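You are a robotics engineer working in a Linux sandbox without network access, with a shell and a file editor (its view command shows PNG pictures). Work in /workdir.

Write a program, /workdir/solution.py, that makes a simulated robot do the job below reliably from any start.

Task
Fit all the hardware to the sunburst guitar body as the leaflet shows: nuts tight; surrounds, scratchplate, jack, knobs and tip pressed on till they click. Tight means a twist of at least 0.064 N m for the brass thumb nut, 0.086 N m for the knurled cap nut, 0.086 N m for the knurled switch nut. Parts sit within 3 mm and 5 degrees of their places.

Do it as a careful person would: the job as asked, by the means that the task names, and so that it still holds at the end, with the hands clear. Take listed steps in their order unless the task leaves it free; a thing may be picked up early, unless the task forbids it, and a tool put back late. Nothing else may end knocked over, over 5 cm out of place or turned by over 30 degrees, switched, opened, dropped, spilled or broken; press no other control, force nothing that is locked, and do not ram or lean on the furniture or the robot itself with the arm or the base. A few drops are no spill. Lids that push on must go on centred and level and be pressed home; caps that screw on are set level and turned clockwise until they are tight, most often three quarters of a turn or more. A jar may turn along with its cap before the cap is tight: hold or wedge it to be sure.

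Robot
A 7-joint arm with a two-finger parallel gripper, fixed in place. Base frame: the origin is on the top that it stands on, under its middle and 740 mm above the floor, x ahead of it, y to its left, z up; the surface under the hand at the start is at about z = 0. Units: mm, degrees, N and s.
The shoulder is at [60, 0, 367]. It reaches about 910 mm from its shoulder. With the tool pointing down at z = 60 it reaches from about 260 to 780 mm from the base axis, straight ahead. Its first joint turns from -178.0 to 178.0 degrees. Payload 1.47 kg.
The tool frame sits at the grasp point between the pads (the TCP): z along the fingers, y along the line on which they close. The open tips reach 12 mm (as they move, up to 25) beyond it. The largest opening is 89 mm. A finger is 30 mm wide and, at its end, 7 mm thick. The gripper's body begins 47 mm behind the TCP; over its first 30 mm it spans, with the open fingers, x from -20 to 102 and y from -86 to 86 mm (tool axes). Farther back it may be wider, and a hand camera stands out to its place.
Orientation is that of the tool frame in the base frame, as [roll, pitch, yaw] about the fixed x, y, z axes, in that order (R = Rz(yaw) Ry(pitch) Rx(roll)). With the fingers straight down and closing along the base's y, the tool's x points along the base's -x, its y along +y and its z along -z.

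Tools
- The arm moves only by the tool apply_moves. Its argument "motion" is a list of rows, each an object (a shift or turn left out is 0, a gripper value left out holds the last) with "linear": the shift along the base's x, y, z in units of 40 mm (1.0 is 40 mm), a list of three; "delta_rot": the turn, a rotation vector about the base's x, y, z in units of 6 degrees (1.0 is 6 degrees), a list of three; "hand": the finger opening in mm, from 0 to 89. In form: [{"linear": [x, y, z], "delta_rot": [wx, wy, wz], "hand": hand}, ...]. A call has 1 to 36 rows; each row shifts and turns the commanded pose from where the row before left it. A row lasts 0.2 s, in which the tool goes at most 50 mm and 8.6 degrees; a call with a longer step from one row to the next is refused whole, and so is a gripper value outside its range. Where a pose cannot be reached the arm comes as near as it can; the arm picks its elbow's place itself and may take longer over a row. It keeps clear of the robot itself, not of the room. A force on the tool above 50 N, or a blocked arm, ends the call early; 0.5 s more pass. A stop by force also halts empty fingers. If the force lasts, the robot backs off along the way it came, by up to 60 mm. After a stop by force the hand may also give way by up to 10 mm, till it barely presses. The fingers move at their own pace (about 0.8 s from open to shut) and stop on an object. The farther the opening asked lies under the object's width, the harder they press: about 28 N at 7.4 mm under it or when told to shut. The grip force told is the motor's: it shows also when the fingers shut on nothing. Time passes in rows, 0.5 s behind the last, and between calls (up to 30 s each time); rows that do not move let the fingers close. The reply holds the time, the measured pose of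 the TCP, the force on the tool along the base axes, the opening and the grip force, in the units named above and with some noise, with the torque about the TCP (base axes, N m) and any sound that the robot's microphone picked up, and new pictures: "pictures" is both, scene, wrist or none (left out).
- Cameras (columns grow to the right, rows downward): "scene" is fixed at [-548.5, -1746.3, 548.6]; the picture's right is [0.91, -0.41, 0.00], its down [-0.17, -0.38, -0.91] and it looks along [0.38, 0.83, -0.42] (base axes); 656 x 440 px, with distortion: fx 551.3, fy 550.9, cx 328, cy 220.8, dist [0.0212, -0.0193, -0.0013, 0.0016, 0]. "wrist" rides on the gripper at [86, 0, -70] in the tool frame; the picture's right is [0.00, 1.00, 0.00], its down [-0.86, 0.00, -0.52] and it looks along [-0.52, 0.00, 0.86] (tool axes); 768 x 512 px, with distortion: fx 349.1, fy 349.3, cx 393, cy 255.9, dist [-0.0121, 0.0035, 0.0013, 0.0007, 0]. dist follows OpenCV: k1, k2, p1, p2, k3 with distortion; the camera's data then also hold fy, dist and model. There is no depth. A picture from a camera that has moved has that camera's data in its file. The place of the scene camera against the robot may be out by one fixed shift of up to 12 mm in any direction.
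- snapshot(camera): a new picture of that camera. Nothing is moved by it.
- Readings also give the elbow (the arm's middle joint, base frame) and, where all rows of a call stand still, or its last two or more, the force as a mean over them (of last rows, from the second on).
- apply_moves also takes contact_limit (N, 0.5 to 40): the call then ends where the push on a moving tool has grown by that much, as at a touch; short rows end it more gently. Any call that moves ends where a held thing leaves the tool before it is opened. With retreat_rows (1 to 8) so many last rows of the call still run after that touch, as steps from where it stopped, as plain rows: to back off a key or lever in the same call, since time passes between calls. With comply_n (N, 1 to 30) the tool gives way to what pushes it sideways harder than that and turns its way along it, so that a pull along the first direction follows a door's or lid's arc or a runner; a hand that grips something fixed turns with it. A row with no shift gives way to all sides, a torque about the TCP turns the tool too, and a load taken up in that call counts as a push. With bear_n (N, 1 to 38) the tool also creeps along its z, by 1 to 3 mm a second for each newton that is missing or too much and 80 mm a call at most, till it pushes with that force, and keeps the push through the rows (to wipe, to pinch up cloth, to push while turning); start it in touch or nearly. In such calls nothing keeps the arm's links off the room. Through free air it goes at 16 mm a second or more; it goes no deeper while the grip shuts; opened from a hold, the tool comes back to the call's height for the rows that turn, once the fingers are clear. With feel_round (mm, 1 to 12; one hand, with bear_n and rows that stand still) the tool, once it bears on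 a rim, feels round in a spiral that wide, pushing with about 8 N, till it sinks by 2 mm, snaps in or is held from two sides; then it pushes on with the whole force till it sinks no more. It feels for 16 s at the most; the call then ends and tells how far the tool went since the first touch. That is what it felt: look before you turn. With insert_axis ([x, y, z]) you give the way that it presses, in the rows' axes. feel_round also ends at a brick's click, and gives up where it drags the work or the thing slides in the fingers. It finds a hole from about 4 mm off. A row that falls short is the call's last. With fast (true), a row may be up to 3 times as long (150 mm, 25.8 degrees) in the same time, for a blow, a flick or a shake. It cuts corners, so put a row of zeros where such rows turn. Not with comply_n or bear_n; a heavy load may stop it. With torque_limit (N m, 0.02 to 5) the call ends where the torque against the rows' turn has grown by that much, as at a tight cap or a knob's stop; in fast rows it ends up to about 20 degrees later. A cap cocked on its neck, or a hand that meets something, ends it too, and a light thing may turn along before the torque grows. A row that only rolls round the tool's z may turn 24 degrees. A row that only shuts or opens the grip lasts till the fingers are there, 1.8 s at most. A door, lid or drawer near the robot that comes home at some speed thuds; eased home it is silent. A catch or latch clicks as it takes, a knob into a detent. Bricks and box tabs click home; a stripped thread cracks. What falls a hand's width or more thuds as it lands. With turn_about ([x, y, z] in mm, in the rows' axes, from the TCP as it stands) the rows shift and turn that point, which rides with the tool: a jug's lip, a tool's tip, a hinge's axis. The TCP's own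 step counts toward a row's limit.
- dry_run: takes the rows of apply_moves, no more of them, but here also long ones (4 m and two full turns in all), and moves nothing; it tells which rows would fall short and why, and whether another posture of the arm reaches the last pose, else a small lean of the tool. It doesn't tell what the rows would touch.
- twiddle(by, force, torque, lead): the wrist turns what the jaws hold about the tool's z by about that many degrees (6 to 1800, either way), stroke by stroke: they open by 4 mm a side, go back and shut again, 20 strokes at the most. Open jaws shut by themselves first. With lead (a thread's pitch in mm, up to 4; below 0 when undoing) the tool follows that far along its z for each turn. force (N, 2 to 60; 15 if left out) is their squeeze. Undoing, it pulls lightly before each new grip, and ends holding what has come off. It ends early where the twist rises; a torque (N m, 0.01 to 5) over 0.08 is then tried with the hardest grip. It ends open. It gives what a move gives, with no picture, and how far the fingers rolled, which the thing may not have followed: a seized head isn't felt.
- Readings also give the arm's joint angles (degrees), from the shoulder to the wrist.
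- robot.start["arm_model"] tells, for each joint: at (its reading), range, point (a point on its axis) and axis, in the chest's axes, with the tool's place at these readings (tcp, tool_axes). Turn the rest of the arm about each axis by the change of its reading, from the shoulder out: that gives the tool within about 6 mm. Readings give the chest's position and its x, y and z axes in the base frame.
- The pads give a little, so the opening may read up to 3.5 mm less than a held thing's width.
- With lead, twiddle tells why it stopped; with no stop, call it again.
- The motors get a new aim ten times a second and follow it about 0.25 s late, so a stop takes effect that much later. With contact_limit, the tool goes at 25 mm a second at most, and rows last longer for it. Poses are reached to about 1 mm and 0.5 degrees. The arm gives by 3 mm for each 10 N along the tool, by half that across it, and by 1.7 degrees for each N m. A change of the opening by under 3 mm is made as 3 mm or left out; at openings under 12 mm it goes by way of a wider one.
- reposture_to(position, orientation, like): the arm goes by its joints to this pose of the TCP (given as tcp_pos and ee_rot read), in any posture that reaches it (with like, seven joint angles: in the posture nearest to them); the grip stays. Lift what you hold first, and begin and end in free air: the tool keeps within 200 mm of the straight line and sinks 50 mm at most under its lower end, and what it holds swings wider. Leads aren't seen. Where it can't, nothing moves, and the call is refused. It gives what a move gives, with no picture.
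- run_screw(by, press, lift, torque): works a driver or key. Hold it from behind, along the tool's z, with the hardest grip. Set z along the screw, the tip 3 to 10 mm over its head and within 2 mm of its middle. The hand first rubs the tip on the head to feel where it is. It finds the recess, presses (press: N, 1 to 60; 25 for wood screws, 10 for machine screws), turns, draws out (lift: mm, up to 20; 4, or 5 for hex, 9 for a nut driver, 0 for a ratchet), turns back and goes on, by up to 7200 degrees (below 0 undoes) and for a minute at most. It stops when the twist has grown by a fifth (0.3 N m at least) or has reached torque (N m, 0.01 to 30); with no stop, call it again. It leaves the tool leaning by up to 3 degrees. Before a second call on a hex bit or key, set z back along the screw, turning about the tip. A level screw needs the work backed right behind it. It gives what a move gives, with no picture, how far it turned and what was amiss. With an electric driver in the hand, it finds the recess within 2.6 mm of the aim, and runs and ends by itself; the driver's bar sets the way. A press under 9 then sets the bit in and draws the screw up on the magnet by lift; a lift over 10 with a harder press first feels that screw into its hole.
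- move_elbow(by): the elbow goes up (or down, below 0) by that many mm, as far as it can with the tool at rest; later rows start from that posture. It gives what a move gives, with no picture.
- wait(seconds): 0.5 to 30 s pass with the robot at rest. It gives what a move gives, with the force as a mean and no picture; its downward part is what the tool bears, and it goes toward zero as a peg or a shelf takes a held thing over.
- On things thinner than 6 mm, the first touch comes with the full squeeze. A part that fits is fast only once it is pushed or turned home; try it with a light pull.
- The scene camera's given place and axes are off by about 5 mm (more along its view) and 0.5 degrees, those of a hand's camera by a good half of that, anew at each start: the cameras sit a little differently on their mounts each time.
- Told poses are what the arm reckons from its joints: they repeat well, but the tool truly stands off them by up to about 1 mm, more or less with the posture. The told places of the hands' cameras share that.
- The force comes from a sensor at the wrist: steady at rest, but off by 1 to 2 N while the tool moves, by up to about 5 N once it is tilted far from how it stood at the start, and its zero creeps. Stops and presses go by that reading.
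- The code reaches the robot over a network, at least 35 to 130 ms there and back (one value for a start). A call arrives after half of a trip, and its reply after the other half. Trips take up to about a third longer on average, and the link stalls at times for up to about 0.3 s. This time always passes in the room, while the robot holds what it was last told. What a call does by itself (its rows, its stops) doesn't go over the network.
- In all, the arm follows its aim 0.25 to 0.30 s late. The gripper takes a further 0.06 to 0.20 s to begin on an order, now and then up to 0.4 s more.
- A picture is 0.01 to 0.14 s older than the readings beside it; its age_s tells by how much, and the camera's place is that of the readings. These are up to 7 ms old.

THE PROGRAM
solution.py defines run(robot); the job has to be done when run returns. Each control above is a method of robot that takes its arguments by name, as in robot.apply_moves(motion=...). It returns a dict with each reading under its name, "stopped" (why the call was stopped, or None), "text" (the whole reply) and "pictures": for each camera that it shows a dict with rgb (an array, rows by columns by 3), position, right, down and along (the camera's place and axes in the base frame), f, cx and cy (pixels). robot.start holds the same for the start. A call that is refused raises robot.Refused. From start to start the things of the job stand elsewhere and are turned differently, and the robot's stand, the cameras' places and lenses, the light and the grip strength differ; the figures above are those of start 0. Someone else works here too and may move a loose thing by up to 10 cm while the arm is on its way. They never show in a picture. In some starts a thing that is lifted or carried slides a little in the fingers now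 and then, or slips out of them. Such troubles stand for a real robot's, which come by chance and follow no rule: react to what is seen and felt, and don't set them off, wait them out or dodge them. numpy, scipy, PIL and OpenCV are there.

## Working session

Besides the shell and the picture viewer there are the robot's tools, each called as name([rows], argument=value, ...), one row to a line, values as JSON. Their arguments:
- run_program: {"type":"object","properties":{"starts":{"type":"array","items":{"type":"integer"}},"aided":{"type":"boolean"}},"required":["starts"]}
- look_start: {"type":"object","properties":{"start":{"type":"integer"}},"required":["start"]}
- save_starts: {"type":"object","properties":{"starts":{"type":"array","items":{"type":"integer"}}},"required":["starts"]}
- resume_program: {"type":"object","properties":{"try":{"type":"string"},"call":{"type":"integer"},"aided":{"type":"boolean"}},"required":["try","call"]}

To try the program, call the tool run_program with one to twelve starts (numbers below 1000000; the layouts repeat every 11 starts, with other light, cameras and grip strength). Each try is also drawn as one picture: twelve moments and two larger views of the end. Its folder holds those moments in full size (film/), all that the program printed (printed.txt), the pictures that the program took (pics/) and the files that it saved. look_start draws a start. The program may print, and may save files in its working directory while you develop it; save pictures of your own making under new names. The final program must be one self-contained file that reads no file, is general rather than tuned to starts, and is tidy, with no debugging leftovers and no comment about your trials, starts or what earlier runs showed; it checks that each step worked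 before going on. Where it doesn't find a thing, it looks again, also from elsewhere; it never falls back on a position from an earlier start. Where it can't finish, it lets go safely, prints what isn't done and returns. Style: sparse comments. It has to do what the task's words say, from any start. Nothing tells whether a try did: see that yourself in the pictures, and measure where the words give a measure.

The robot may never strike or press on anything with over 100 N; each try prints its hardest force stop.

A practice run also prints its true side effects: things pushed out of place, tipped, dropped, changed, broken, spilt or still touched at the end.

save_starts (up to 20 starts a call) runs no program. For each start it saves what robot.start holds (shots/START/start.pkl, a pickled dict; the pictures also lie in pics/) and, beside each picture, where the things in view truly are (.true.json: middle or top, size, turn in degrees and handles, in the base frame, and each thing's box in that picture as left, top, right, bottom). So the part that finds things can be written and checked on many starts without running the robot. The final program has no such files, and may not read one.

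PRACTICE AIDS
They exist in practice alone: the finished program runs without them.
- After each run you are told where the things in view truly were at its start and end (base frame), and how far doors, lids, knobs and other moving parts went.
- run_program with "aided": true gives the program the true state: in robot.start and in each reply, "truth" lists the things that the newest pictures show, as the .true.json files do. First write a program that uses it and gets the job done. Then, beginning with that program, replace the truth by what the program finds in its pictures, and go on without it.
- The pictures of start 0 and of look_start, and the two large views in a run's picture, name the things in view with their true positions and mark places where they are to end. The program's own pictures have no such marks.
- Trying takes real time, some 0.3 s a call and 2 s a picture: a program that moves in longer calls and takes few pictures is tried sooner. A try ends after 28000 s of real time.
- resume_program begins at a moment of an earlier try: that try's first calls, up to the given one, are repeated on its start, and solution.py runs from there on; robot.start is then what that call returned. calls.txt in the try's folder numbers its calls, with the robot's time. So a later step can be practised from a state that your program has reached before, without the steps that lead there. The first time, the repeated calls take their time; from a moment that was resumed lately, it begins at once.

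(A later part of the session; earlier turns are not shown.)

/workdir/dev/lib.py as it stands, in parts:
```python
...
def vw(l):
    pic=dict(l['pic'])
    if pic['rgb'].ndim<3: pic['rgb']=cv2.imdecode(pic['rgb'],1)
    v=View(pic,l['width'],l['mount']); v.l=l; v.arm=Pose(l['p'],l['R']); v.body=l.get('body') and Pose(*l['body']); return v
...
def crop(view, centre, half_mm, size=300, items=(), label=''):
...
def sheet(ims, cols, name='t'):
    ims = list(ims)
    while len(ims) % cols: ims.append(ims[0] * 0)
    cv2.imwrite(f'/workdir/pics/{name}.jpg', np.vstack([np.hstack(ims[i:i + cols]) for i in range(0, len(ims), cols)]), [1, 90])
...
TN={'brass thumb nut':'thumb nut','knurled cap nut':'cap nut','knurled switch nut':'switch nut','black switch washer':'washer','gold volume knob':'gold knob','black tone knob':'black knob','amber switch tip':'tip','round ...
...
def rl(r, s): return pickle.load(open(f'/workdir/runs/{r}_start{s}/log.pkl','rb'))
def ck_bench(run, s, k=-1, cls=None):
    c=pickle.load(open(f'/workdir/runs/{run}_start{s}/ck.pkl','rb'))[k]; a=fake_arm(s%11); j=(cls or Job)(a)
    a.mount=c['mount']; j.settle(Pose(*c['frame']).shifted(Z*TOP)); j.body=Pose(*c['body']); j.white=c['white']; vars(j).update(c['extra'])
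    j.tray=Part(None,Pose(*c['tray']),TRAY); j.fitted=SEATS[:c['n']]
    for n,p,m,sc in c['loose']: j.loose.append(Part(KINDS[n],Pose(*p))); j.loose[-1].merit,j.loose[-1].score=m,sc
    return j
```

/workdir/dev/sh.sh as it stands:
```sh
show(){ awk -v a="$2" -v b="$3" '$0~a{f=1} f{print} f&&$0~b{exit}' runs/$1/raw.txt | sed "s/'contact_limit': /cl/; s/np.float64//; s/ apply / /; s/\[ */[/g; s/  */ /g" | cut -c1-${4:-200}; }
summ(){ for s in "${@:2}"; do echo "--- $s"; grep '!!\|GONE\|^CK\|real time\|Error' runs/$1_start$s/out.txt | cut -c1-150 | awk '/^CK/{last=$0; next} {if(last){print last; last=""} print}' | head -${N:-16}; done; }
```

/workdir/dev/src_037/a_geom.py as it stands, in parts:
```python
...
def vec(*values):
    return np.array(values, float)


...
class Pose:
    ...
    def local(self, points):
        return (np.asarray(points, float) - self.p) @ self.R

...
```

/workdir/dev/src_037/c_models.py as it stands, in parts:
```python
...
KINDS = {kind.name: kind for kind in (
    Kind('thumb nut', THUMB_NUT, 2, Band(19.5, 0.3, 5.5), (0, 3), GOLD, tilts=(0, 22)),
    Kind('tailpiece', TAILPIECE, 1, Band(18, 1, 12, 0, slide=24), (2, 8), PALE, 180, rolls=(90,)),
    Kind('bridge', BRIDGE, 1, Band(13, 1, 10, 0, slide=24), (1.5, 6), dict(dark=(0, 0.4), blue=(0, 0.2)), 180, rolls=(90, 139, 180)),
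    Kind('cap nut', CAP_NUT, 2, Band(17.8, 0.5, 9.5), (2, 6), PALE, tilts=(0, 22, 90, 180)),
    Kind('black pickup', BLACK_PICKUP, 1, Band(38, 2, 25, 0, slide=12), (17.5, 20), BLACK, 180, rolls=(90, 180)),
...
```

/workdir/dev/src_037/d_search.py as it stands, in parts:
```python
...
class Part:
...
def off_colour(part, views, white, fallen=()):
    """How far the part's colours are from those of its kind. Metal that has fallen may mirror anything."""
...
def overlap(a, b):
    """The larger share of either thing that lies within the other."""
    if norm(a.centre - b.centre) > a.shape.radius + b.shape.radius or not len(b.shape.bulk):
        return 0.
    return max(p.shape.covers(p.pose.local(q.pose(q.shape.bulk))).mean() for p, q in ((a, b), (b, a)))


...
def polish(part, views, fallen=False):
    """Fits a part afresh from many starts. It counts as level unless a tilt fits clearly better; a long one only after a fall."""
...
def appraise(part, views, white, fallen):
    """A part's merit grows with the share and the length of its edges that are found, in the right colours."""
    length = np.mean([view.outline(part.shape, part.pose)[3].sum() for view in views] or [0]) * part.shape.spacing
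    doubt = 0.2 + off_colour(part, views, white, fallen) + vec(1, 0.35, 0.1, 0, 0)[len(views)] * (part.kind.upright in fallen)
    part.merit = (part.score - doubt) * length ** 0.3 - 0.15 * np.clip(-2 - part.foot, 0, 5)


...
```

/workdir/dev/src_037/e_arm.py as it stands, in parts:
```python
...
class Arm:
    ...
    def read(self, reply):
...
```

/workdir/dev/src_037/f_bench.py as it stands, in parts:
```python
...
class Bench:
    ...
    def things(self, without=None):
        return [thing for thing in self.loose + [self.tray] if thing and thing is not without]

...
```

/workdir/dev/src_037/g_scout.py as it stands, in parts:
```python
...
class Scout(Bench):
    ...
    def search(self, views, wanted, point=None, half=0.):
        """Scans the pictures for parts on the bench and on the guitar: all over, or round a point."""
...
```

```bash
cd /workdir; p(){ echo "=== $1"; grep -v 'spot_guitar\|look_about\|^CK' runs/037_start$1/out.txt | sed -n "$2" | cut -c1-135 | sed 's/^  //; s/ real [0-9]*//; s/  */ /g'; }; p 62 2,22p; p 63 2,24p; p 64 '/== washer t484/,+10p'; p 65 '2,12p'; p 65 '/== tailpiece t796/,+16p'; p 66 2,12p
```

```text
=== 62
== scratchplate t125
inspect v37 scratchplate [408.6 127.7 6.3] t0 s0.73 [true-est [ 0.3 -0. 0.7] t0]
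inspect v40 jack [427.4 123.6 23.1] t0 s0.49 [true-est [-0.5 0.1 0.9] t0]
take jack lean 0>0 roll 3 bite 5.0 w25.5 miss [0.9 0. 0.2]
lay [510.4 170.5 10.3] t0
inspect v44 scratchplate [408.4 127.7 6.3] t0 s0.73 [true-est [0.4 0. 0.7] t0]
take scratchplate lean 0>0 roll -85 bite 5.5 w40.3 miss [-0.1 0. 0.6]
GOT scratchplate [true-est [-0.2 0.1 0.2] t0]
INJECTED drop scratchplate [436.7 115.2 125.3] 31.8
add_missing scratchplate[388. 100. 7.]m3.2
== scratchplate t269
inspect v57 scratchplate ROLL0 [388. 99.4 6.3] t0 s0.63 [true-est [-0. 0.3 0.6] t180]
FORCED push
nudge scratchplate 1 at [388. 99.4 6.3]
add_missing scratchplate[388. 104. 7.]m3.6
== scratchplate t336
inspect v68 scratchplate ROLL0 [388. 104. 6.3] t0 s0.63 [true-est [-0.1 0.6 0.6] t180]
take scratchplate lean 0>0 roll 90 bite 7.5 w4.8 miss [-0.6 0. 0.9]
lay [ 470.4 -329.5 7.2] t0
inspect v74 scratchplate ROLL0 [ 470.8 -328.6 6.3] t0 s0.67 [true-est [-0.3 0.4 0.6] t180]
!! take t439 v75: the fingers missed the scratchplate
=== 63
inspect v36 thumb nut [ 336.1 -108.9 12.9] t0 s0.71 [true-est [ 0.6 -0.8 0.1] t0]
SPOIL thumb nut
== thumb nut
inspect v39 thumb nut [ 336.1 -109. 12.9] t180 s0.69 [true-est [ 0.5 -0.7 0.1] t0]
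take thumb nut lean 0>0 roll -2 bite 4.8 w18.9 miss [0.3 0. 0.2]
lay [ 450.5 -229.7 2.9] t180
inspect v43 thumb nut [ 450.5 -229.8 2.9] t180 s0.62 [true-est [ 0.4 -0.4 0.1] t0]
take thumb nut lean 70>-34 roll 49 bite 4.4 w19.7 miss [-0.9 0. 0.4]
lay [ 450. -230.4 19.3] t76
inspect v49 thumb nut [ 464.2 -225.2 9.8] t89 s0.51 [true-est [ 0.2 -0.1 0.2] t90]
take thumb nut lean -9>70 roll 91 bite 5.2 w20.0 miss [-0.5 0. 0.4]
lay [ 510.4 -290. 4.9] t10
inspect v53 thumb nut [ 510.3 -290.9 2.9] t0 s0.66 [true-est [-0.5 -0.6 0.1] t180]
take thumb nut lean 0>0 roll -1 bite 4.8 w19.2 miss [ 0.6 0. -0.3]
aim v55 held [ 0.7 0.1 25.4] t0.1 s0.79 [true-est [ 0.8 -0.1 -0.3] t180] body [0.1 0.7] 0.05 s0.67
aim v56 held [ 0.7 -0.1 25.4] t0.1 s0.80 [true-est [ 0.6 -0.6 -0.2] t180] body [0.1 0.8] 0.07 s0.67
insert off [0.2 0. 3.6] F[-0.1 0.3 0.2] clicks 0
screw False off [ 0.1 1.2 -0.7]
lay [-350.6 -30.1 3.6] t180
!! reject t743 v56: the thumb nut does not take the thread
== thumb nut
inspect v61 thumb nut [-350.5 -30.3 2.9] t180 s0.67 [true-est [-0.2 0.4 0.1] t180]
!! take t787 v62: the fingers met something above the thumb nut
=== 64
== washer t484
inspect v74 washer [422.7 -22.6 18.2] t0 s0.61 [true-est [ 0.6 -0.3 -0.2] t0]
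take washer lean 12>0 roll 5 bite 3.9 w31.7 miss [ 0.5 0. -1.3]
GOT washer [true-est [0.5 0.7 0.3] t0]
INJECTED drop washer [381.1 26.1 108.5] 23.7
add_missing thumb nut[ 383. -131. 16.]m1.3 washer[254. 137. 15.]m0.2
== washer t542
inspect v87 washer GONE
add_missing thumb nut[ 383. -131. 16.]m1.3 washer[410. 57. 14.]m0.2
inspect v92 washer GONE
add_missing thumb nut[ 383. -131. 16.]m1.3
=== 65
== washer t117
inspect v33 washer [422.1 -21.1 18.2] t0 s0.57 [true-est [ 0.7 -1. -0.2] t0]
take washer lean 12>0 roll -1 bite 3.9 w31.2 miss [-0. 0. -1.6]
GOT washer [true-est [-0.7 -0.7 0.4] t0]
INJECTED drop washer [245.5 89.6 125.5] 23.2
add_missing washer[201. 14. 4.]m1.8
== washer t210
inspect v44 washer [201. 14.3 4.2] t0 s0.50 [true-est [ 0.4 -0.7 -0.2] t180]
FORCED pinch
nudge washer 0 at [201. 14.3 4.2]
== washer t257
=== 65
== tailpiece t796
inspect v107 tailpiece [242.5 19. 6.5] t0 s0.59 [true-est [-0.1 -1. 0.5] t0]
take tailpiece lean 0>0 roll 0 bite 8.5 w18.0 miss [-0.1 0. -0.1]
GOT tailpiece [true-est [-0.3 -1.2 0.1] t0]
!! lay t840 v109: there is no room for the tailpiece
!! SKIP tailpiece there is no room for the tailpiece
!! lay t840 v109: there is no room for the tailpiece
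== jack t848
inspect v112 jack [453.6 147.5 10.6] t0 s0.52 [true-est [ 0.8 -0.6 0.4] t0]
take jack lean 0>0 roll 2 bite 6.1 w25.9 miss [ 0.5 0. -0.1]
GOT jack [true-est [-0.1 0.3 0.3] t0]
INJECTED drop jack [361. 118.9 155.2] 17.6
add_missing tailpiece[242. 18. 5.]m1.8
== jack t910
add_missing tailpiece[242. 19. 7.]m3.2 washer[200. 15. 5.]m1.9 jack[329. 288. 16.]m0.4
take_stock 20 missing []
inspect v146 jack GONE
=== 66
== jack t130
inspect v37 jack [360. 2.8 20.5] t0 s0.53 [true-est [0.1 0.7 0.4] t0]
take jack lean 0>0 roll 26 bite 6.1 w25.6 miss [ 1.1 0. -0.7]
GOT jack [true-est [-0.7 1. -0. ] t2]
INJECTED drop jack [364.9 22.8 141.1] 17.2
add_missing jack[ 375. -105. 17.]m0.3
== jack t222
inspect v50 jack GONE
add_missing jack[ 367. -280. 14.]m0.6
take_stock 20 missing []
inspect v78 jack GONE
```

```bash
cd /workdir; p(){ echo "=== $1"; grep -v 'spot_guitar\|look_about\|^CK' runs/037_start$1/out.txt | sed -n "$2" | cut -c1-135 | sed 's/^  //; s/ real [0-9]*//; s/  */ /g'; };  p 68 '/== scratchplate t785/,+7p'; p 69 '5,12p'; p 70 '/== nickel pickup t943/,+12p'; p 71 '/== bridge t794/,+14p'; p 72 '2,22p'; grep -n "force\|FORCE" runs/037_start62/raw.txt | grep -i stopped | cut -c1-260
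```

```text
=== 68
== scratchplate t785
inspect v111 scratchplate ROLL0 [402.6 191.6 6.4] t0 s0.57 [true-est [-0.3 0.2 0.6] t180]
FORCED pinch
nudge scratchplate 1 at [402.6 191.6 6.4]
add_missing gold knob[509. 34. 8.]m1.7 scratchplate[400. 191. 6.]m3.5
== scratchplate t857
inspect v122 scratchplate ROLL0 [399.8 191.1 6.4] t0 s0.57 [true-est [-0.5 0.7 0.6] t180]
inspect v125 black knob [394.1 149.2 7.5] t0 s0.67 [true-est [-0.8 0.6 0.5] t0]
=== 69
GOT tailpiece [true-est [0.2 1. 0.3] t0]
INJECTED drop tailpiece [255.7 33.7 117.3] 10.4
add_missing tailpiece[209. 13. 9.]m3.4
== tailpiece t222
inspect v45 tailpiece [208.8 13.7 9.5] t0 s0.59 [true-est [0.1 0.1 0.5] t0]
!! take t264 v46: the fingers met something above the tailpiece
== tailpiece t273
inspect v51 tailpiece [208.9 13.9 9.5] t0 s0.59 [true-est [-0.1 -0.1 0.5] t0]
=== 70
== nickel pickup t943
inspect v126 nickel pickup GONE
add_missing surround[-286. 78. 4.]m3.5 thumb nut[ 437. -158. 10.]m1.1 nickel pickup[-297. 78. 21.]m0.5
inspect v131 nickel pickup GONE
add_missing surround[-286. 78. 4.]m3.5 thumb nut[ 437. -158. 10.]m1.1
add_missing surround[ 469. -330. 4.]m4.3 surround[-286. 78. 4.]m3.9 thumb nut[509. 90. 3.]m2.1 nickel pickup[-315. 171. 
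take_stock 20 missing []
inspect v158 nickel pickup [-315.1 170.6 12.7] t0 s0.43 [true-est [ 0.1 -0.4 0.3] t0]
take nickel pickup lean 0>0 roll -62 bite 6.5 w38.1 miss [0.1 0. 0. ]
GOT nickel pickup [true-est [0.6 0.2 0.1] t0]
!! lay t1190 v160: there is no room for the nickel pickup
!! SKIP nickel pickup there is no room for the nickel pickup
!! lay t1190 v160: there is no room for the nickel pickup
=== 71
== bridge t794
inspect v113 bridge ROLL0 [256.1 -49.4 6.4] t0 s0.55 [true-est [-1.1 -0.4 0.6] t90]
FORCED push
nudge bridge 1 at [256.1 -49.4 6.4]
add_missing bridge[272. -43. 6.]m2.9
== bridge t875
inspect v124 bridge ROLL0 [269.3 -44.2 6.4] t0 s0.48 [true-est [2.6 0.1 0.6] t90]
take bridge lean 0>0 roll 38 bite 3.4 w12.7 miss [ 0.2 0. -0.8]
lay [ 450.5 -330. 11.4] t53
inspect v130 bridge ROLL0 [ 439.2 -327.2 6.4] t0 s0.49 [true-est [ 2.6 -1.1 0.6] t90]
take bridge lean 0>0 roll -90 bite 3.4 w9.9 miss [0.2 0. 0.7]
lay [ 450. -330. 9.5] t53
inspect v136 bridge ROLL1 [ 453. -330.8 6.8] t0 s0.67 [true-est [-1.2 -0.3 0.2] t139]
nudge bridge 2 at [ 453. -330.8 6.8]
add_missing bridge[ 450. -299. 7.]m2.4
=== 72
== bridge t136
inspect v36 bridge [ 246.5 -121.6 5.2] t0 s0.68 [true-est [0.2 0.6 1.8] t0]
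take bridge lean -20>-20 roll 22 bite 6.5 w12.9 miss [0.5 0. 0.2]
lay [ 450.3 -289.6 9.3] t0
inspect v40 bridge [ 450.1 -290.1 5.2] t0 s0.56 [true-est [0.3 0.9 1.8] t0]
take bridge lean 0>0 roll -90 bite 8.5 w12.9 miss [-0.2 0. 0.1]
GOT bridge [true-est [0.1 1.3 1. ] t0]
INJECTED drop bridge [390. 5.6 127.7] 4.5
add_missing bridge[379. 15. 18.]m1.6
== bridge t279
inspect v53 bridge ROLL2 [378.6 17.1 16.6] t0 s0.58 [true-est [1. 0.5 0.4] t180]
inspect v56 thumb nut GONE
== bridge t340
inspect v63 bridge ROLL2 [378.6 17.1 16.6] t0 s0.63 [true-est [0.9 0.5 0.4] t180]
!! take t410 v64: the fingers missed the bridge
== bridge t419
inspect v71 bridge ROLL2 [380.7 17.6 16.6] t0 s0.63 
!! take t482 v72: the fingers missed the bridge
== bridge t492
inspect v79 bridge ROLL2 [380.6 17.6 16.6] t0 s0.67 
!! take t553 v80: the fingers missed the bridge
420:372 t735 apply 1  0.0  -> [ 466.4 -281.4  -14.4] [179.8  -0.4 -10.5] F [-0.7  0.1  4.6] Mz 0.0 w 4.8  stopped in row 1: the force on the tool passed its limit at 50 N (the readings are from after the stop) [-93  21   1 161  -4  -2 -78]
```

```bash
cd /workdir; . dev/sh.sh; r(){ grep -n -B$3 -m1 "$2" runs/037_start$1/raw.txt | sed "s/'contact_limit': /cl/; s/np.float64//; s/ apply / /; s/\[ */[/g; s/  */ /g; s/^[0-9]*[-:]//" | cut -c1-170; echo; }; r 62 'take t439' 8; r 62 '^372 t735' 4; r 63 'take t787' 6; r 69 'take t264' 6; r 72 'take t410' 7;  r 72 'take t482' 7; cat > /tmp/v4.py <<'E'
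exec(open('/workdir/dev/lib.py').read())
ims=[]
def row(s,idx,c,half,name=''):
    L=rl('037',s); j=ck_bench('037',s,0)
    for i in idx:
        v=vw(L[i]); ims.append(crop(v,j.frame(vec(*c)),half,240,label=f"{s} v{i} {L[i]['tag']}"))
    for t in L[idx[-1]]['truth'] or []:
        if TN.get(t['name'])==name: print(s,t['name'],j.frame.local(vec(*t['centre'])),t.get('tilt'))
row(62,(74,75,83),(470,-329,6),80); row(72,(62,64,72),(379,17,16),60)
row(69,(43,44,46),(209,14,9),70); row(65,(42,43,44),(201,14,4),50)
row(68,(109,110,111),(402,191,6),90); row(63,(60,61,62),(-350,-30,3),50)
row(64,(79,80,81),(405,-5,11),70,'washer'); row(66,(42,43,44),(365,-60,15),90,'jack')
sheet(ims,6)
E
python3 /tmp/v4.py
```

```text
217 t426 1 13.0 -> [492.8 -332.3 27.9] [-180. 18.9 -100.1] F [-0.2 0.7 -0.4] Mz -0.02 w 12.9 [-98 20 -2 140 1 39 -1]
218 t428 repos 0 -> [465. -279.6 39. ] [180. 0. -10.5] F [-0.3 0.3 -0.3] Mz 0.0 w 12.9 [-94 6 2 164 -1 10 -80]
219 t429 1 {'pictures': 'wrist'} -> [465.3 -279.5 39. ] [180. 0. -10.6] F [-0.3 0.4 0. ] Mz 0.0 w 12.9 [-94 6 2 164 -1 11 -80]
220 t432 10 [-0.3 -0.3 -45.9] {cl6.0} -> [465.8 -279.2 -6.5] [180. 0. -10.6] F [-0.1 0.4 0.1] Mz 0.01 w 12.9 [-92 19 0 161 -3 0 -78]
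221 t434 5 [-0.6 0.2 -9.4] {cl4.0} -> [465.4 -279.9 -16.8] [-180. 0. -11.1] F [-0.1 0.4 0.2] Mz 0.01 w 12.9 stopped in row 5: CONTACT [-92 22 0 161 -3 -2 -78]
222 t435 1 0.0 -> [465.4 -279.9 -16.8] [-180. 0. -11.1] F [-0.3 0.4 0.1] Mz 0.01 w 8.9 [-92 22 0 161 -3 -2 -78]
223 t436 1 13.0 -> [465.4 -279.9 -16.8] [-180. 0. -11.1] F [-0.2 0.4 0.3] Mz 0.0 w 12.9 [-92 22 0 161 -3 -2 -78]
224 t439 12 [0. 0. 55.9] {cl8} -> [465.4 -279.2 40.1] [-180. 0. -11.1] F [-0.3 0.2 -0.1] Mz 0.0 w 12.9 [-94 6 2 164 -1 11 -79]
## !! take t439 v75: the fingers missed the scratchplate

368 t729 repos 0 -> [464.9 -279.7 39.3] [-179.9 0.1 -10.3] F [-0.3 0.3 0.3] Mz -0.01 w 13.3 [-94 6 3 164 -2 11 -79]
369 t729 1 {'pictures': 'wrist'} -> [465.1 -279.9 39.2] [-179.9 0.1 -10.4] F [-0.3 0.3 0.2] Mz -0.01 w 13.3 [-94 6 3 164 -2 11 -79]
370 t732 10 [-1.1 -0.3 -46.1] {cl6.0} -> [464.7 -281. -7.1] [-179.9 0.1 -10.4] F [-0.4 0.4 0.3] Mz 0.0 w 13.3 [-92 19 0 161 -4 0 -78]
371 t734 5 [-0. -0.7 -8.8] {cl4.0} -> [465.1 -281.2 -15.9] [179.9 -0.4 -10.4] F [-0.4 0.4 0.4] Mz 0.0 w 13.3 [-93 21 0 161 -4 -2 -78]
372 t735 1 0.0 -> [466.4 -281.4 -14.4] [179.8 -0.4 -10.5] F [-0.7 0.1 4.6] Mz 0.0 w 4.8 stopped in row 1: the force on the tool passed its limit at 50 N (the readings are

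281 t776 repos 0 -> [-137.7 -40.3 175.2] [-179.9 0. 94.7] F [-0.3 0.6 0. ] Mz 0.0 w 29.2 [89 -6 6 143 1 43 -1]
282 t779 repos 0 -> [-354.6 -45.9 33.5] [-179.7 -69.9 29.6] F [-0.2 0.6 1.1] Mz -0.11 w 29.2 [107 67 34 87 -94 101 150]
283 t780 1 {'pictures': 'wrist'} -> [-354.9 -45.7 33.2] [180. -69.9 29.8] F [-0.1 0.8 1.3] Mz -0.12 w 29.2 [107 67 34 86 -94 101 150]
284 t783 10 [0.6 -0.1 -45.8] {cl6.0} -> [-354.2 -45.1 -12.1] [-180. -70. 30.3] F [0. 0.6 1.2] Mz -0.1 w 29.2 [108 74 34 82 -97 100 151]
285 t785 5 [-0.3 -0. -9.5] {cl4.0} -> [-355.2 -44.7 -16.9] [-179.9 -69.5 30.4] F [0.3 0.4 1.4] Mz -0.04 w 29.2 stopped in row 5: CONTACT [108 74 34 82 -97 100 151]
286 t787 11 [0. 0. 50.3] {cl8} -> [-353.7 -44.6 33.8] [179.3 -69.9 30.5] F [-0.1 0.9 1. ] Mz -0.15 w 29.2 [106 67 35 87 -94 101 150]
## !! take t787 v62: the fingers met something above the thumb nut

## inspect v45 tailpiece [208.8 13.7 9.5] t0 s0.59 [true-est [0.1 0.1 0.5] t0]
121 t253 1 27.0 -> [157.9 58.3 103.1] [-180. 8.8 94.5] F [-0.6 -0.1 -0.1] Mz 0.0 w 27.2 [45 -6 4 158 -10 35 -37]
122 t254 repos 0 -> [216.1 4.3 72.5] [179.9 0. 47.9] F [-0.5 0.1 -0.3] Mz -0.02 w 27.2 [35 -11 -3 172 -2 18 -14]
123 t255 1 {'pictures': 'wrist'} -> [216.2 4.4 72.4] [-180. 0. 47.8] F [-0.5 0.2 -0.2] Mz -0.02 w 27.2 [35 -11 -3 172 -2 18 -14]
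124 t260 22 [-21.5 -13.2 -76.2] {cl6.0} -> [210.5 -17.4 11.4] [-180. -0.1 47.7] F [1.1 2.2 -0.4] Mz -0.09 w 27.2 stopped in row 21: CONTACT [32 8 2 174 4 -3 -18]
125 t264 19 [21.1 13.4 60.8] {cl8} -> [216.2 4.4 72.2] [180. 0. 47.8] F [-0.3 0. -0.4] Mz -0.02 w 27.2 [35 -11 -3 172 -2 18 -14]
## !! take t264 v46: the fingers met something above the tailpiece

177 t399 1 {'pictures': 'wrist'} -> [365.9 15.6 50.8] [179.9 30.1 30.9] F [-0.5 -0.3 0.1] Mz -0.01 w 47.3 [15 27 0 122 -9 60 -9]
178 t402 10 [0.6 0.1 -45.6] {cl6.0} -> [366.6 15.9 5.2] [179.9 30.1 30.9] F [-0.1 0.1 0.1] Mz 0.01 w 47.3 [15 34 0 121 -10 54 -8]
179 t404 5 [-0.1 0.5 -9. ] {cl4.0} -> [367. 16.9 -1.4] [-180. 30. 30.9] F [-0.4 0. 0.5] Mz 0.01 w 47.3 stopped in row 5: CONTACT [15 35 0 120 -10 54 -8]
180 t405 1 5.0 -> [376.5 12.9 1.9] [178.9 30. 29.2] F [4.8 -14.6 6.5] Mz -0.25 w 16.5 [15 35 -1 120 -10 54 -7]
181 t407 1 46.865159547658095 -> [376.6 12.9 2.1] [179. 30. 29.2] F [-0.4 0. -0.1] Mz 0.0 w 46.8 [15 35 -1 120 -10 54 -7]
182 t410 10 [0. 0. 49.1] {cl8} -> [366.4 16.4 47.9] [-179.9 29.7 30.6] F [-0.5 0.2 0.1] Mz 0.02 w 46.8 [15 28 0 122 -9 59 -9]
183 t410 1 [0. 0. 3.3] {cl25} -> [366.5 16.7 50.9] [-179.9 29.7 30.6] F [-0.2 0. 0.1] Mz 0.0 w 46.8 [15 27 1 122 -9 60 -9]
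## !! take t410 v64: the fingers missed the bridge

202 t471 1 {'pictures': 'wrist'} -> [371.6 13.8 53.3] [179.8 30. 36. ] F [-0.5 0. 0.1] Mz 0.02 w 36.4 [15 27 1 123 -12 60 -11]
203 t474 10 [0.6 0. -46. ] {cl6.0} -> [372.6 14.7 7.4] [179.8 30. 36. ] F [-0.4 -0.1 0.2] Mz 0.0 w 36.4 [15 34 0 122 -13 54 -10]
204 t476 5 [-0.8 0. -9.1] {cl4.0} -> [371.6 13.7 -0.5] [-179.6 29.8 36.3] F [-0.3 0.1 0.8] Mz 0.01 w 36.4 stopped in row 5: CONTACT [15 35 0 122 -13 53 -10]
205 t477 1 5.0 -> [376.3 11.8 1.3] [180. 30. 35.1] F [0.8 -7.1 5.3] Mz -0.38 w 17.9 [15 35 0 121 -13 53 -10]
206 t479 1 36.5871321798347 -> [376.8 11.8 2.3] [-179.6 30.2 34.4] F [-0.4 0. 0.1] Mz 0.02 w 36.7 [14 35 0 121 -12 54 -10]
207 t482 11 [0. 0. 51.] {cl8} -> [371.9 14. 49.5] [-179.7 30.1 36.4] F [-0.3 0.1 0. ] Mz 0.01 w 36.7 [15 27 1 122 -12 59 -12]
208 t482 1 [0. 0. 3.8] {cl25} -> [371.7 13.8 53.6] [-179.7 30.1 36.4] F [-0.5 -0.2 0.2] Mz 0.0 w 36.7 [15 27 1 123 -12 60 -12]
## !! take t482 v72: the fingers missed the bridge
Traceback (most recent call last):
  File "/tmp/v4.py", line 9, in <module>
    row(62,(74,75,83),(470,-329,6),80); row(72,(62,64,72),(379,17,16),60)
    ~~~^^^^^^^^^^^^^^^^^^^^^^^^^^^^^^^
  File "/tmp/v4.py", line 4, in row
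    L=rl('037',s); j=ck_bench('037',s,0)
  File "<string>", line 98, in rl
FileNotFoundError: [Errno 2] No such file or directory: '/workdir/runs/037_start62/log.pkl'
```

View /workdir/pics/t.jpg

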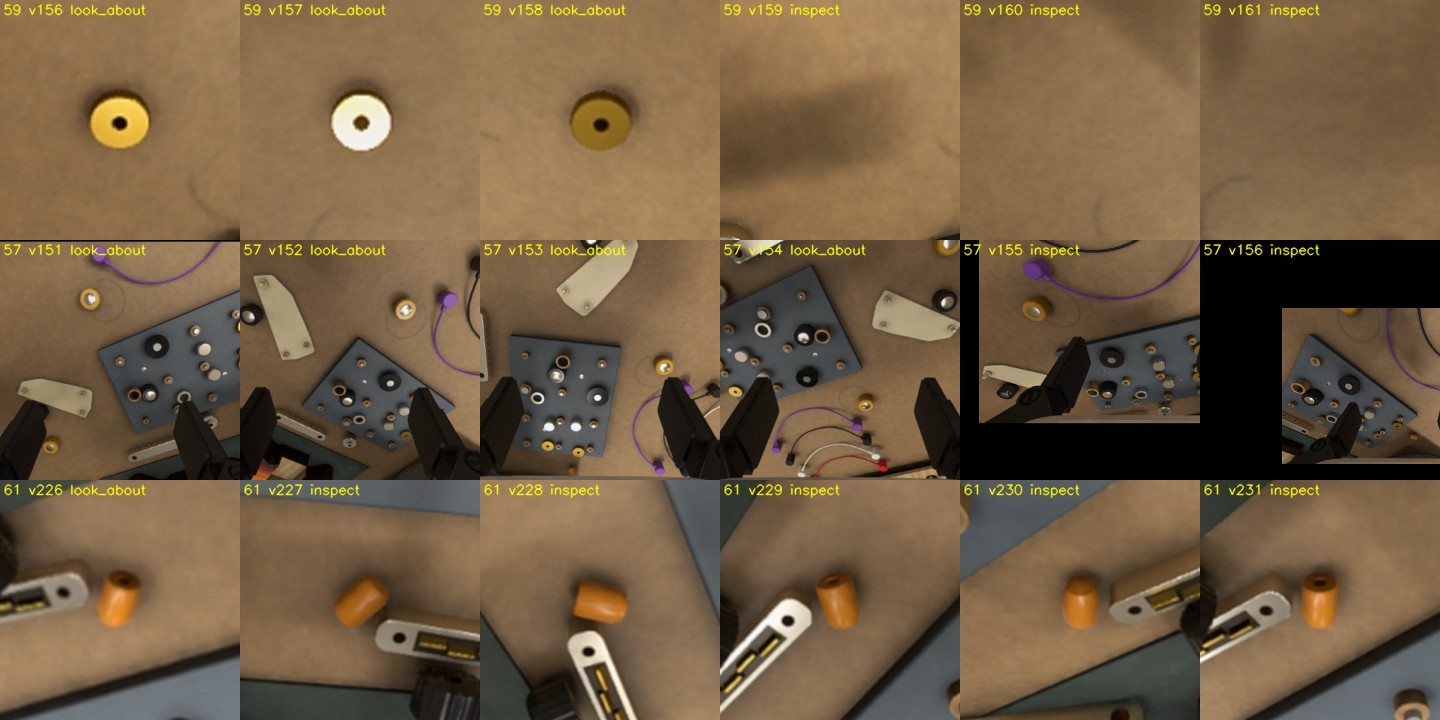

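```bash
cd /workdir; sed -i 's/^row(62,(74,75,83),(470,-329,6),80); /row(71,(134,135,136),(453,-331,6),60); /' /tmp/v4.py; python3 /tmp/v4.py
```

```text
64 black switch washer [421.91   2.62  11.  ] 0
66 round jack cup [ 378.45 -109.42   20.  ] 61
```

View /workdir/pics/t.jpg

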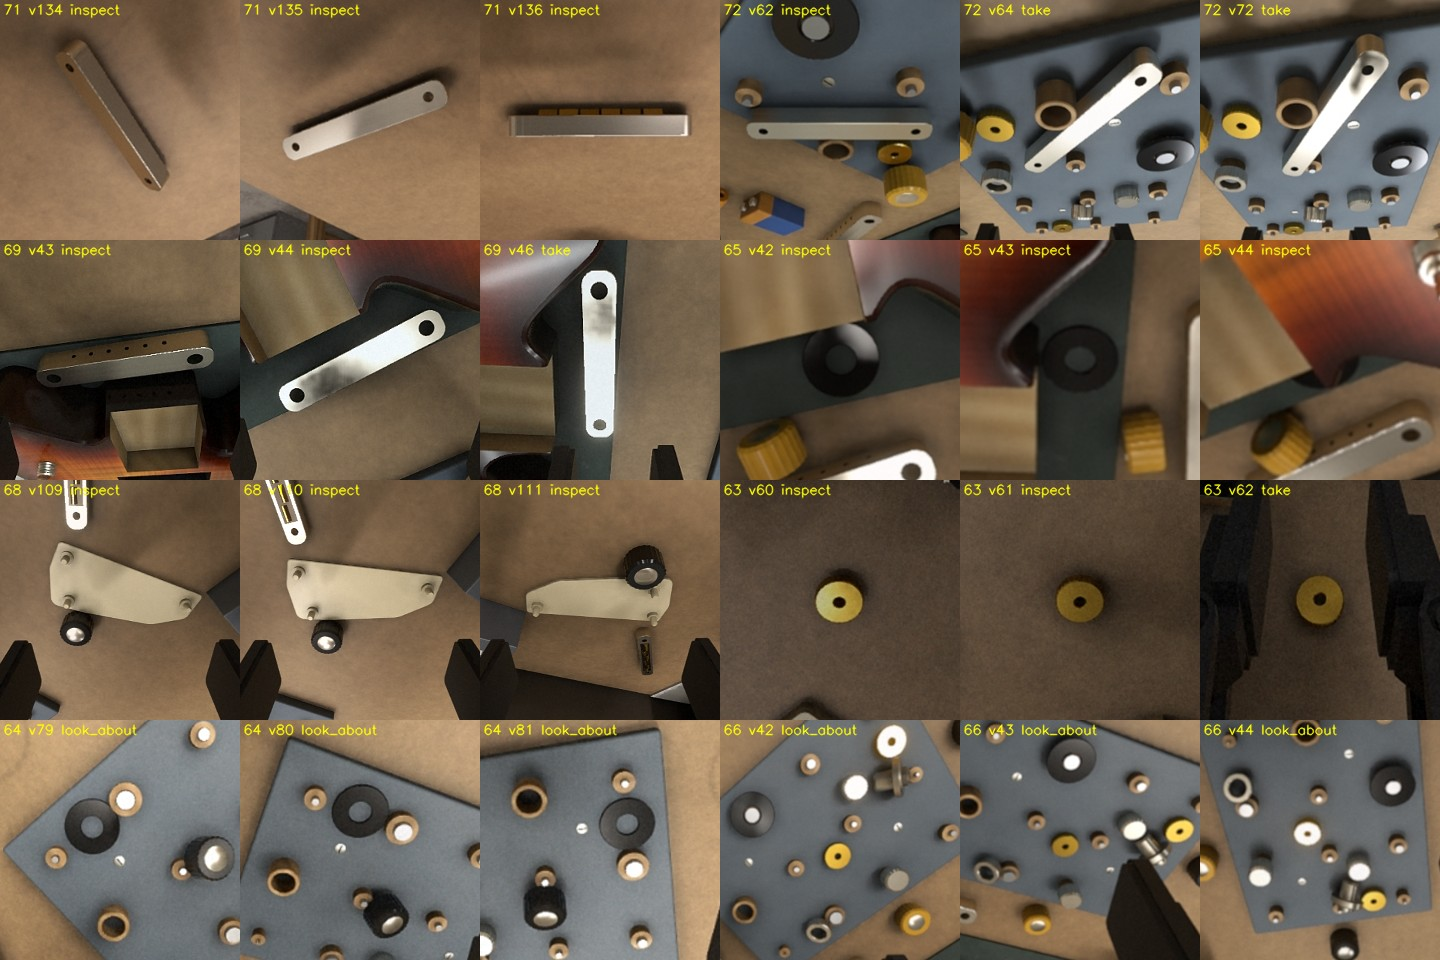

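```bash
cd /workdir; sed -n 66,160p src/d_search.py; cat > /tmp/t10.py <<'E'
exec(open('/workdir/dev/lib.py').read())
def go(s,idx,name,c,R,pt):
    L=rl('037',s); j=ck_bench('037',s,0); K=KINDS[name]; V=[vw(L[i]) for i in idx]
    j.loose=[p for p in j.loose if p.kind is not K]; j.fallen=[K]
    c=j.frame(vec(*c)); p=polish(Part(K,Pose(c-K.shape.centre)),V,True); appraise(p,V,j.white,j.fallen)
    print(s,name,j.frame.local(p.centre),p.pose.tilt,'s',p.score,'m',p.merit,'foot',p.foot,'off',off_colour(p,V,j.white,j.fallen),[(o.kind and o.kind.name,round(overlap(p,o),2)) for o in j.things() if overlap(p,o)>0])
    t=time.time(); F=j.search(V,[K],j.frame(vec(*pt)),130); print([(j.frame.local(q.centre),q.score,q.merit,q.pose.tilt) for q in F],time.time()-t)
go(64,range(79,83),'washer',(421.9,2.6,11),0,(381,26,0))
go(66,range(42,46),'jack',(378.4,-109.4,20),0,(365,23,0))
E
OMP_NUM_THREADS=1 python3 /tmp/t10.py; sed -n 160,212p src/a_geom.py
```

```text
class Relief:
    """The pictures' edges laid over each other on level planes, where a true edge lines up at its own height."""
    CELL, RISE, BORDER = 1.5, 2.5, 42

    def __init__(self, views, frame, x_range, y_range, tallest, supports=9):
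        self.supports, layers = supports, supports + math.ceil(tallest / self.RISE)
        pad = vec(-1, 1) * self.BORDER * self.CELL
        self.frame, self.corner = frame, vec(x_range[0] + pad[0], y_range[0] + pad[0], 0)
        knots = plane(frame, x_range + pad + 1.5 * self.CELL, y_range + pad + 1.5 * self.CELL, 0, 4 * self.CELL)
        size = 4 * np.array(knots.shape[:2])
        self.open = np.ones(size - 2 * self.BORDER, np.uint8)
        self.answers = np.zeros((8, layers, *size), np.uint8)

        def spread(values):
            return cv2.resize(values.astype(np.float32), None, fx=4, fy=4)

        patches = []
        for view in views:
            nearness = (200 / np.maximum(np.linalg.norm(knots - view.pose.p, axis=2), 170)) ** 4
            rows, columns = np.nonzero((nearness > 0.04) & (view.clearance(view.project(knots)) > 0))
            if len(rows) > 15:
                a, b, c, d = rows.min(), rows.max() + 1, columns.min(), columns.max() + 1
                patches.append((view, knots[a:b, c:d], spread(nearness[a:b, c:d]), np.s_[4 * a:4 * b, 4 * c:4 * d]))
        for k in range(layers):
            field, total = np.zeros(size, np.complex64), np.full(size, 1e-3, np.float32)
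            for view, points, weight, window in patches:
                pixels = spread(view.project(points + Z * self.RISE * k))
                sheet = view.sample(pixels)
                dx, dy = (cv2.Sobel(sheet, -1, i, 1 - i, scale=1 / 8) for i in (1, 0))
                xx, yy, xy = (cv2.transform(a * b, np.ones((1, 3), np.float32)) for a, b in ((dx, dx), (dy, dy), (dx, dy)))
                clear = weight * (view.sample(pixels, view.margin) > 4)
                field[window] += (yy - xx - 2j * xy) * (clear / (xx + yy + 9 ** 2))
                total[window] += clear
            field /= total
            for way in range(8):
                self.answers[way, k] = np.clip((field * np.complex64(np.exp(-2j * math.pi * way / 8))).real, 0, 1) * 255

    def cells(self, points):
        return np.round((points - self.corner) / [self.CELL, self.CELL, self.RISE]).astype(int)

    def erase(self, thing):
        """Takes out the edges that a known thing accounts for."""
        i, j, k = self.cells(self.frame.local(thing.pose(thing.shape.points))).T
        for answer in self.answers:
            for a, b, c in zip(np.maximum(k - 1, 0), j - 1, i - 1):
                answer[a:a + 3, b:b + 3, c:c + 3] = 0

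    def bar(self, outline, outside=False):
        corners = self.cells(self.frame.local(outline))[:, :2] - self.BORDER
        self.open &= cv2.fillPoly(np.zeros_like(self.open), [corners.astype(np.int32)], 1) == outside

    def blots(self, cloud, count):
        """The round patches that are richest in edges, away from the known points."""
        clear, inner = np.ones(self.answers.shape[2:], np.uint8), np.s_[self.BORDER:-self.BORDER]
        i, j, _ = np.clip(self.cells(self.frame.local(cloud)), 0, (clear.shape[1] - 1, clear.shape[0] - 1, 0)).T
        clear[j, i] = 0
        busy = cv2.GaussianBlur(self.answers[:, :self.supports].max((0, 1)) ** 2. * cv2.erode(clear, np.ones((7, 7))), (0, 0), 5)
        xx, yy, xy = (cv2.Sobel(busy, -1, *orders) for orders in ((2, 0), (0, 2), (1, 1)))
        bulge = (-xx - yy - np.hypot(xx - yy, 2 * xy))[inner, inner] * self.open
        rows, columns = np.nonzero((bulge == cv2.dilate(bulge, np.ones((11, 11)))) & (bulge > 0))
        return [self.frame(self.corner + vec(columns[n] + self.BORDER, rows[n] + self.BORDER, 0) * self.CELL)
                for n in np.argsort(-bulge[rows, columns])[:count]]

    def respond(self, shape, R):
        """How well the shape, so turned, matches at each place and support; also where its origin then lies."""
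        eyes = [R.T @ turn(Z, side) @ vec(130, 0, 300) for side in (45, 135, 225, 315)]
        points, tangents = (np.vstack(arrays) @ R.T for arrays in zip(*[shape.edges(eye) for eye in eyes]))
        origin = -(R @ shape.centre * [1, 1, 0] + Z * (shape.points @ R.T)[:, 2].min())
        chosen = np.random.default_rng(0).permutation(np.nonzero(np.abs(tangents[:, 2]) < 0.6)[0])[:50 + int(shape.radius)]
        cells = np.round((points[chosen] + origin) / [self.CELL, self.CELL, self.RISE]).astype(int) + [self.BORDER, self.BORDER, 0]
        ways = np.round(np.arctan2(tangents[chosen, 1], tangents[chosen, 0]) * 8 / math.pi).astype(int) % 8
        rows, columns = self.open.shape
        total = np.zeros((self.supports, rows, columns), np.uint16)
        for (i, j, k), way in zip(cells, ways):
            total += self.answers[way][k:k + self.supports, j:j + rows, i:i + columns]
        return total, len(ways) * 255, origin

    def propose(self, shape, turns, count):
        """The best places of the shape, in any of these turns."""
        found = []
        for R in turns:
            total, full, origin = self.respond(shape, R)
            best = total.max(0) * self.open
            rows, columns = np.nonzero((best == cv2.dilate(best, np.ones((5, 5)))) & (best > 0.15 * full))
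            for n in np.argsort(-best[rows, columns].astype(int))[:count]:
                j, i = rows[n], columns[n]
                spot = self.frame(self.corner + vec(i + self.BORDER, j + self.BORDER, 0) * self.CELL + Z * self.RISE * total[:, j, i].argmax())
                found.append((best[j, i] / full, spot, Pose(spot + self.frame.R @ origin, self.frame.R @ R)))
        kept = []
        for guess in sorted(found, key=lambda guess: -guess[0]):
            if len(kept) < count and all(norm((guess[1] - other[1])[:2]) > 4 for other in kept):
                kept.append(guess)
        return [guess[2] for guess in kept]


64 washer [421.48   2.67  10.74] 0.0 s 0.6889330183149227 m 2.5214482618299274 foot 9.53983536732464 off 0.0 [(None, np.float64(0.2))]
[(array([254.17, 135.48,  14.27]), 0.44394897295795216, np.float64(0.2290782539545032), 62.08931349633108)] 9.292996644973755
66 jack [ 378.47 -110.24   20.69] 57.17367550588407 s 0.4140247338179128 m 0.9514889851489535 foot 9.962227706942805 off 0.0 []
[(array([315.96,  -3.11,  18.46]), 0.29224733509720663, np.float64(0.348497064856206), 180.0)] 26.449467658996582
    """Points on the top and the walls of a prism."""
    rim = resample(outline, spacing)[0]
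    walls = [level(rim, z) for z in np.linspace(z0, z1, 2 + int((z1 - z0) / spacing / 2))]
    return np.vstack(walls + [level(inside(outline, spacing), z1)])


class Shape:
    """Stacked prisms (z0, z1, outline) less hollows, with lines drawn on it (z, outline) and a cone (z0, z1, r0, r1)."""
    CELL = 0.5
    MARCH = vec(1.2, 2, 3, 4, 5.5, 7, 9, 12, 15, 19, 24, 30)

    def __init__(self, solids, hollows=(), lines=(), cone=None, spacing=2.):
        self.spacing, solids = spacing, list(solids)
        self.lines = lines
        rims = [(z, outline) for z0, z1, outline in solids + list(hollows) for z in (z0, z1)] + list(lines)
        self.walls = []
        for z0, z1, outline in solids + list(hollows):
            side = unit(np.roll(outline, -1, 0) - outline)
            count = round((z1 - z0) / spacing)
            self.walls.append(([level(outline, z0 + (k + 0.5) * (z1 - z0) / count) for k in range(count)],
                               level(side[:, ::-1] * [1, -1], 0), (side * np.roll(side, 1, 0)).sum(1) < 0.7, level(0 * side, 1)))
        if cone:
            z0, z1, r0, r1 = cone
            rims.append((z1, circle(r1)))
            steps = np.linspace((z0, r0), (z1, r1), 1 + round(2 * (z1 - z0)))
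            solids += [(a[0], b[0], circle((a[1] + b[1]) / 2)) for a, b in zip(steps, steps[1:])]
            self.walls.append(([level(circle(r), z) for z, r in steps[1::2]], level(circle(z1 - z0), r0 - r1),
                               np.zeros(48, bool), unit(level(circle(r1 - r0), z1 - z0))))
        traced = [(z, *resample(outline, spacing)) for z, outline in rims]
        self.points = np.vstack([level(points, z) for z, points, _ in traced])
        self.tangents = np.vstack([level(tangents, 0) for _, _, tangents in traced])
        self.low, self.high = self.points.min(0), self.points.max(0)
        self.centre = (self.low + self.high) / 2
        self.radius = float(np.linalg.norm(self.points - self.centre, axis=1).max())
        self.origin = self.low - 2 * self.CELL
        size = np.ceil((self.high - self.origin) / self.CELL).astype(int) + 3
        self.cells = np.zeros(size[::-1], bool)
        heights = self.origin[2] + np.arange(size[2]) * self.CELL
        for value, group in ((True, solids), (False, hollows)):
            for z0, z1, outline in group:
                mask = np.zeros(size[[1, 0]], np.uint8)
                cv2.fillPoly(mask, [np.round((outline - self.origin[:2]) / self.CELL * 16).astype(np.int32)], 1, shift=4)
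                layers = (heights > z0 - 0.26) & (heights < z1 + 0.26)
                self.cells[layers] = np.where(mask > 0, value, self.cells[layers])
        self.core = ndimage.binary_erosion(self.cells, np.ones((3, 3, 3)))
        self.skin = np.vstack([prism(z0, z1, outline, 2.) for z0, z1, outline in solids if z1 - z0 > 1] + [self.points])
        self.bulk, self.flesh = self.some(self.core), self.some(self.cells & ~self.core)

    def some(self, cells):
        chosen = np.random.default_rng(0).permutation(np.flatnonzero(cells))[:300]
        return np.transpose(np.unravel_index(chosen, cells.shape))[:, ::-1] * self.CELL + self.origin

    def index(self, points):
```

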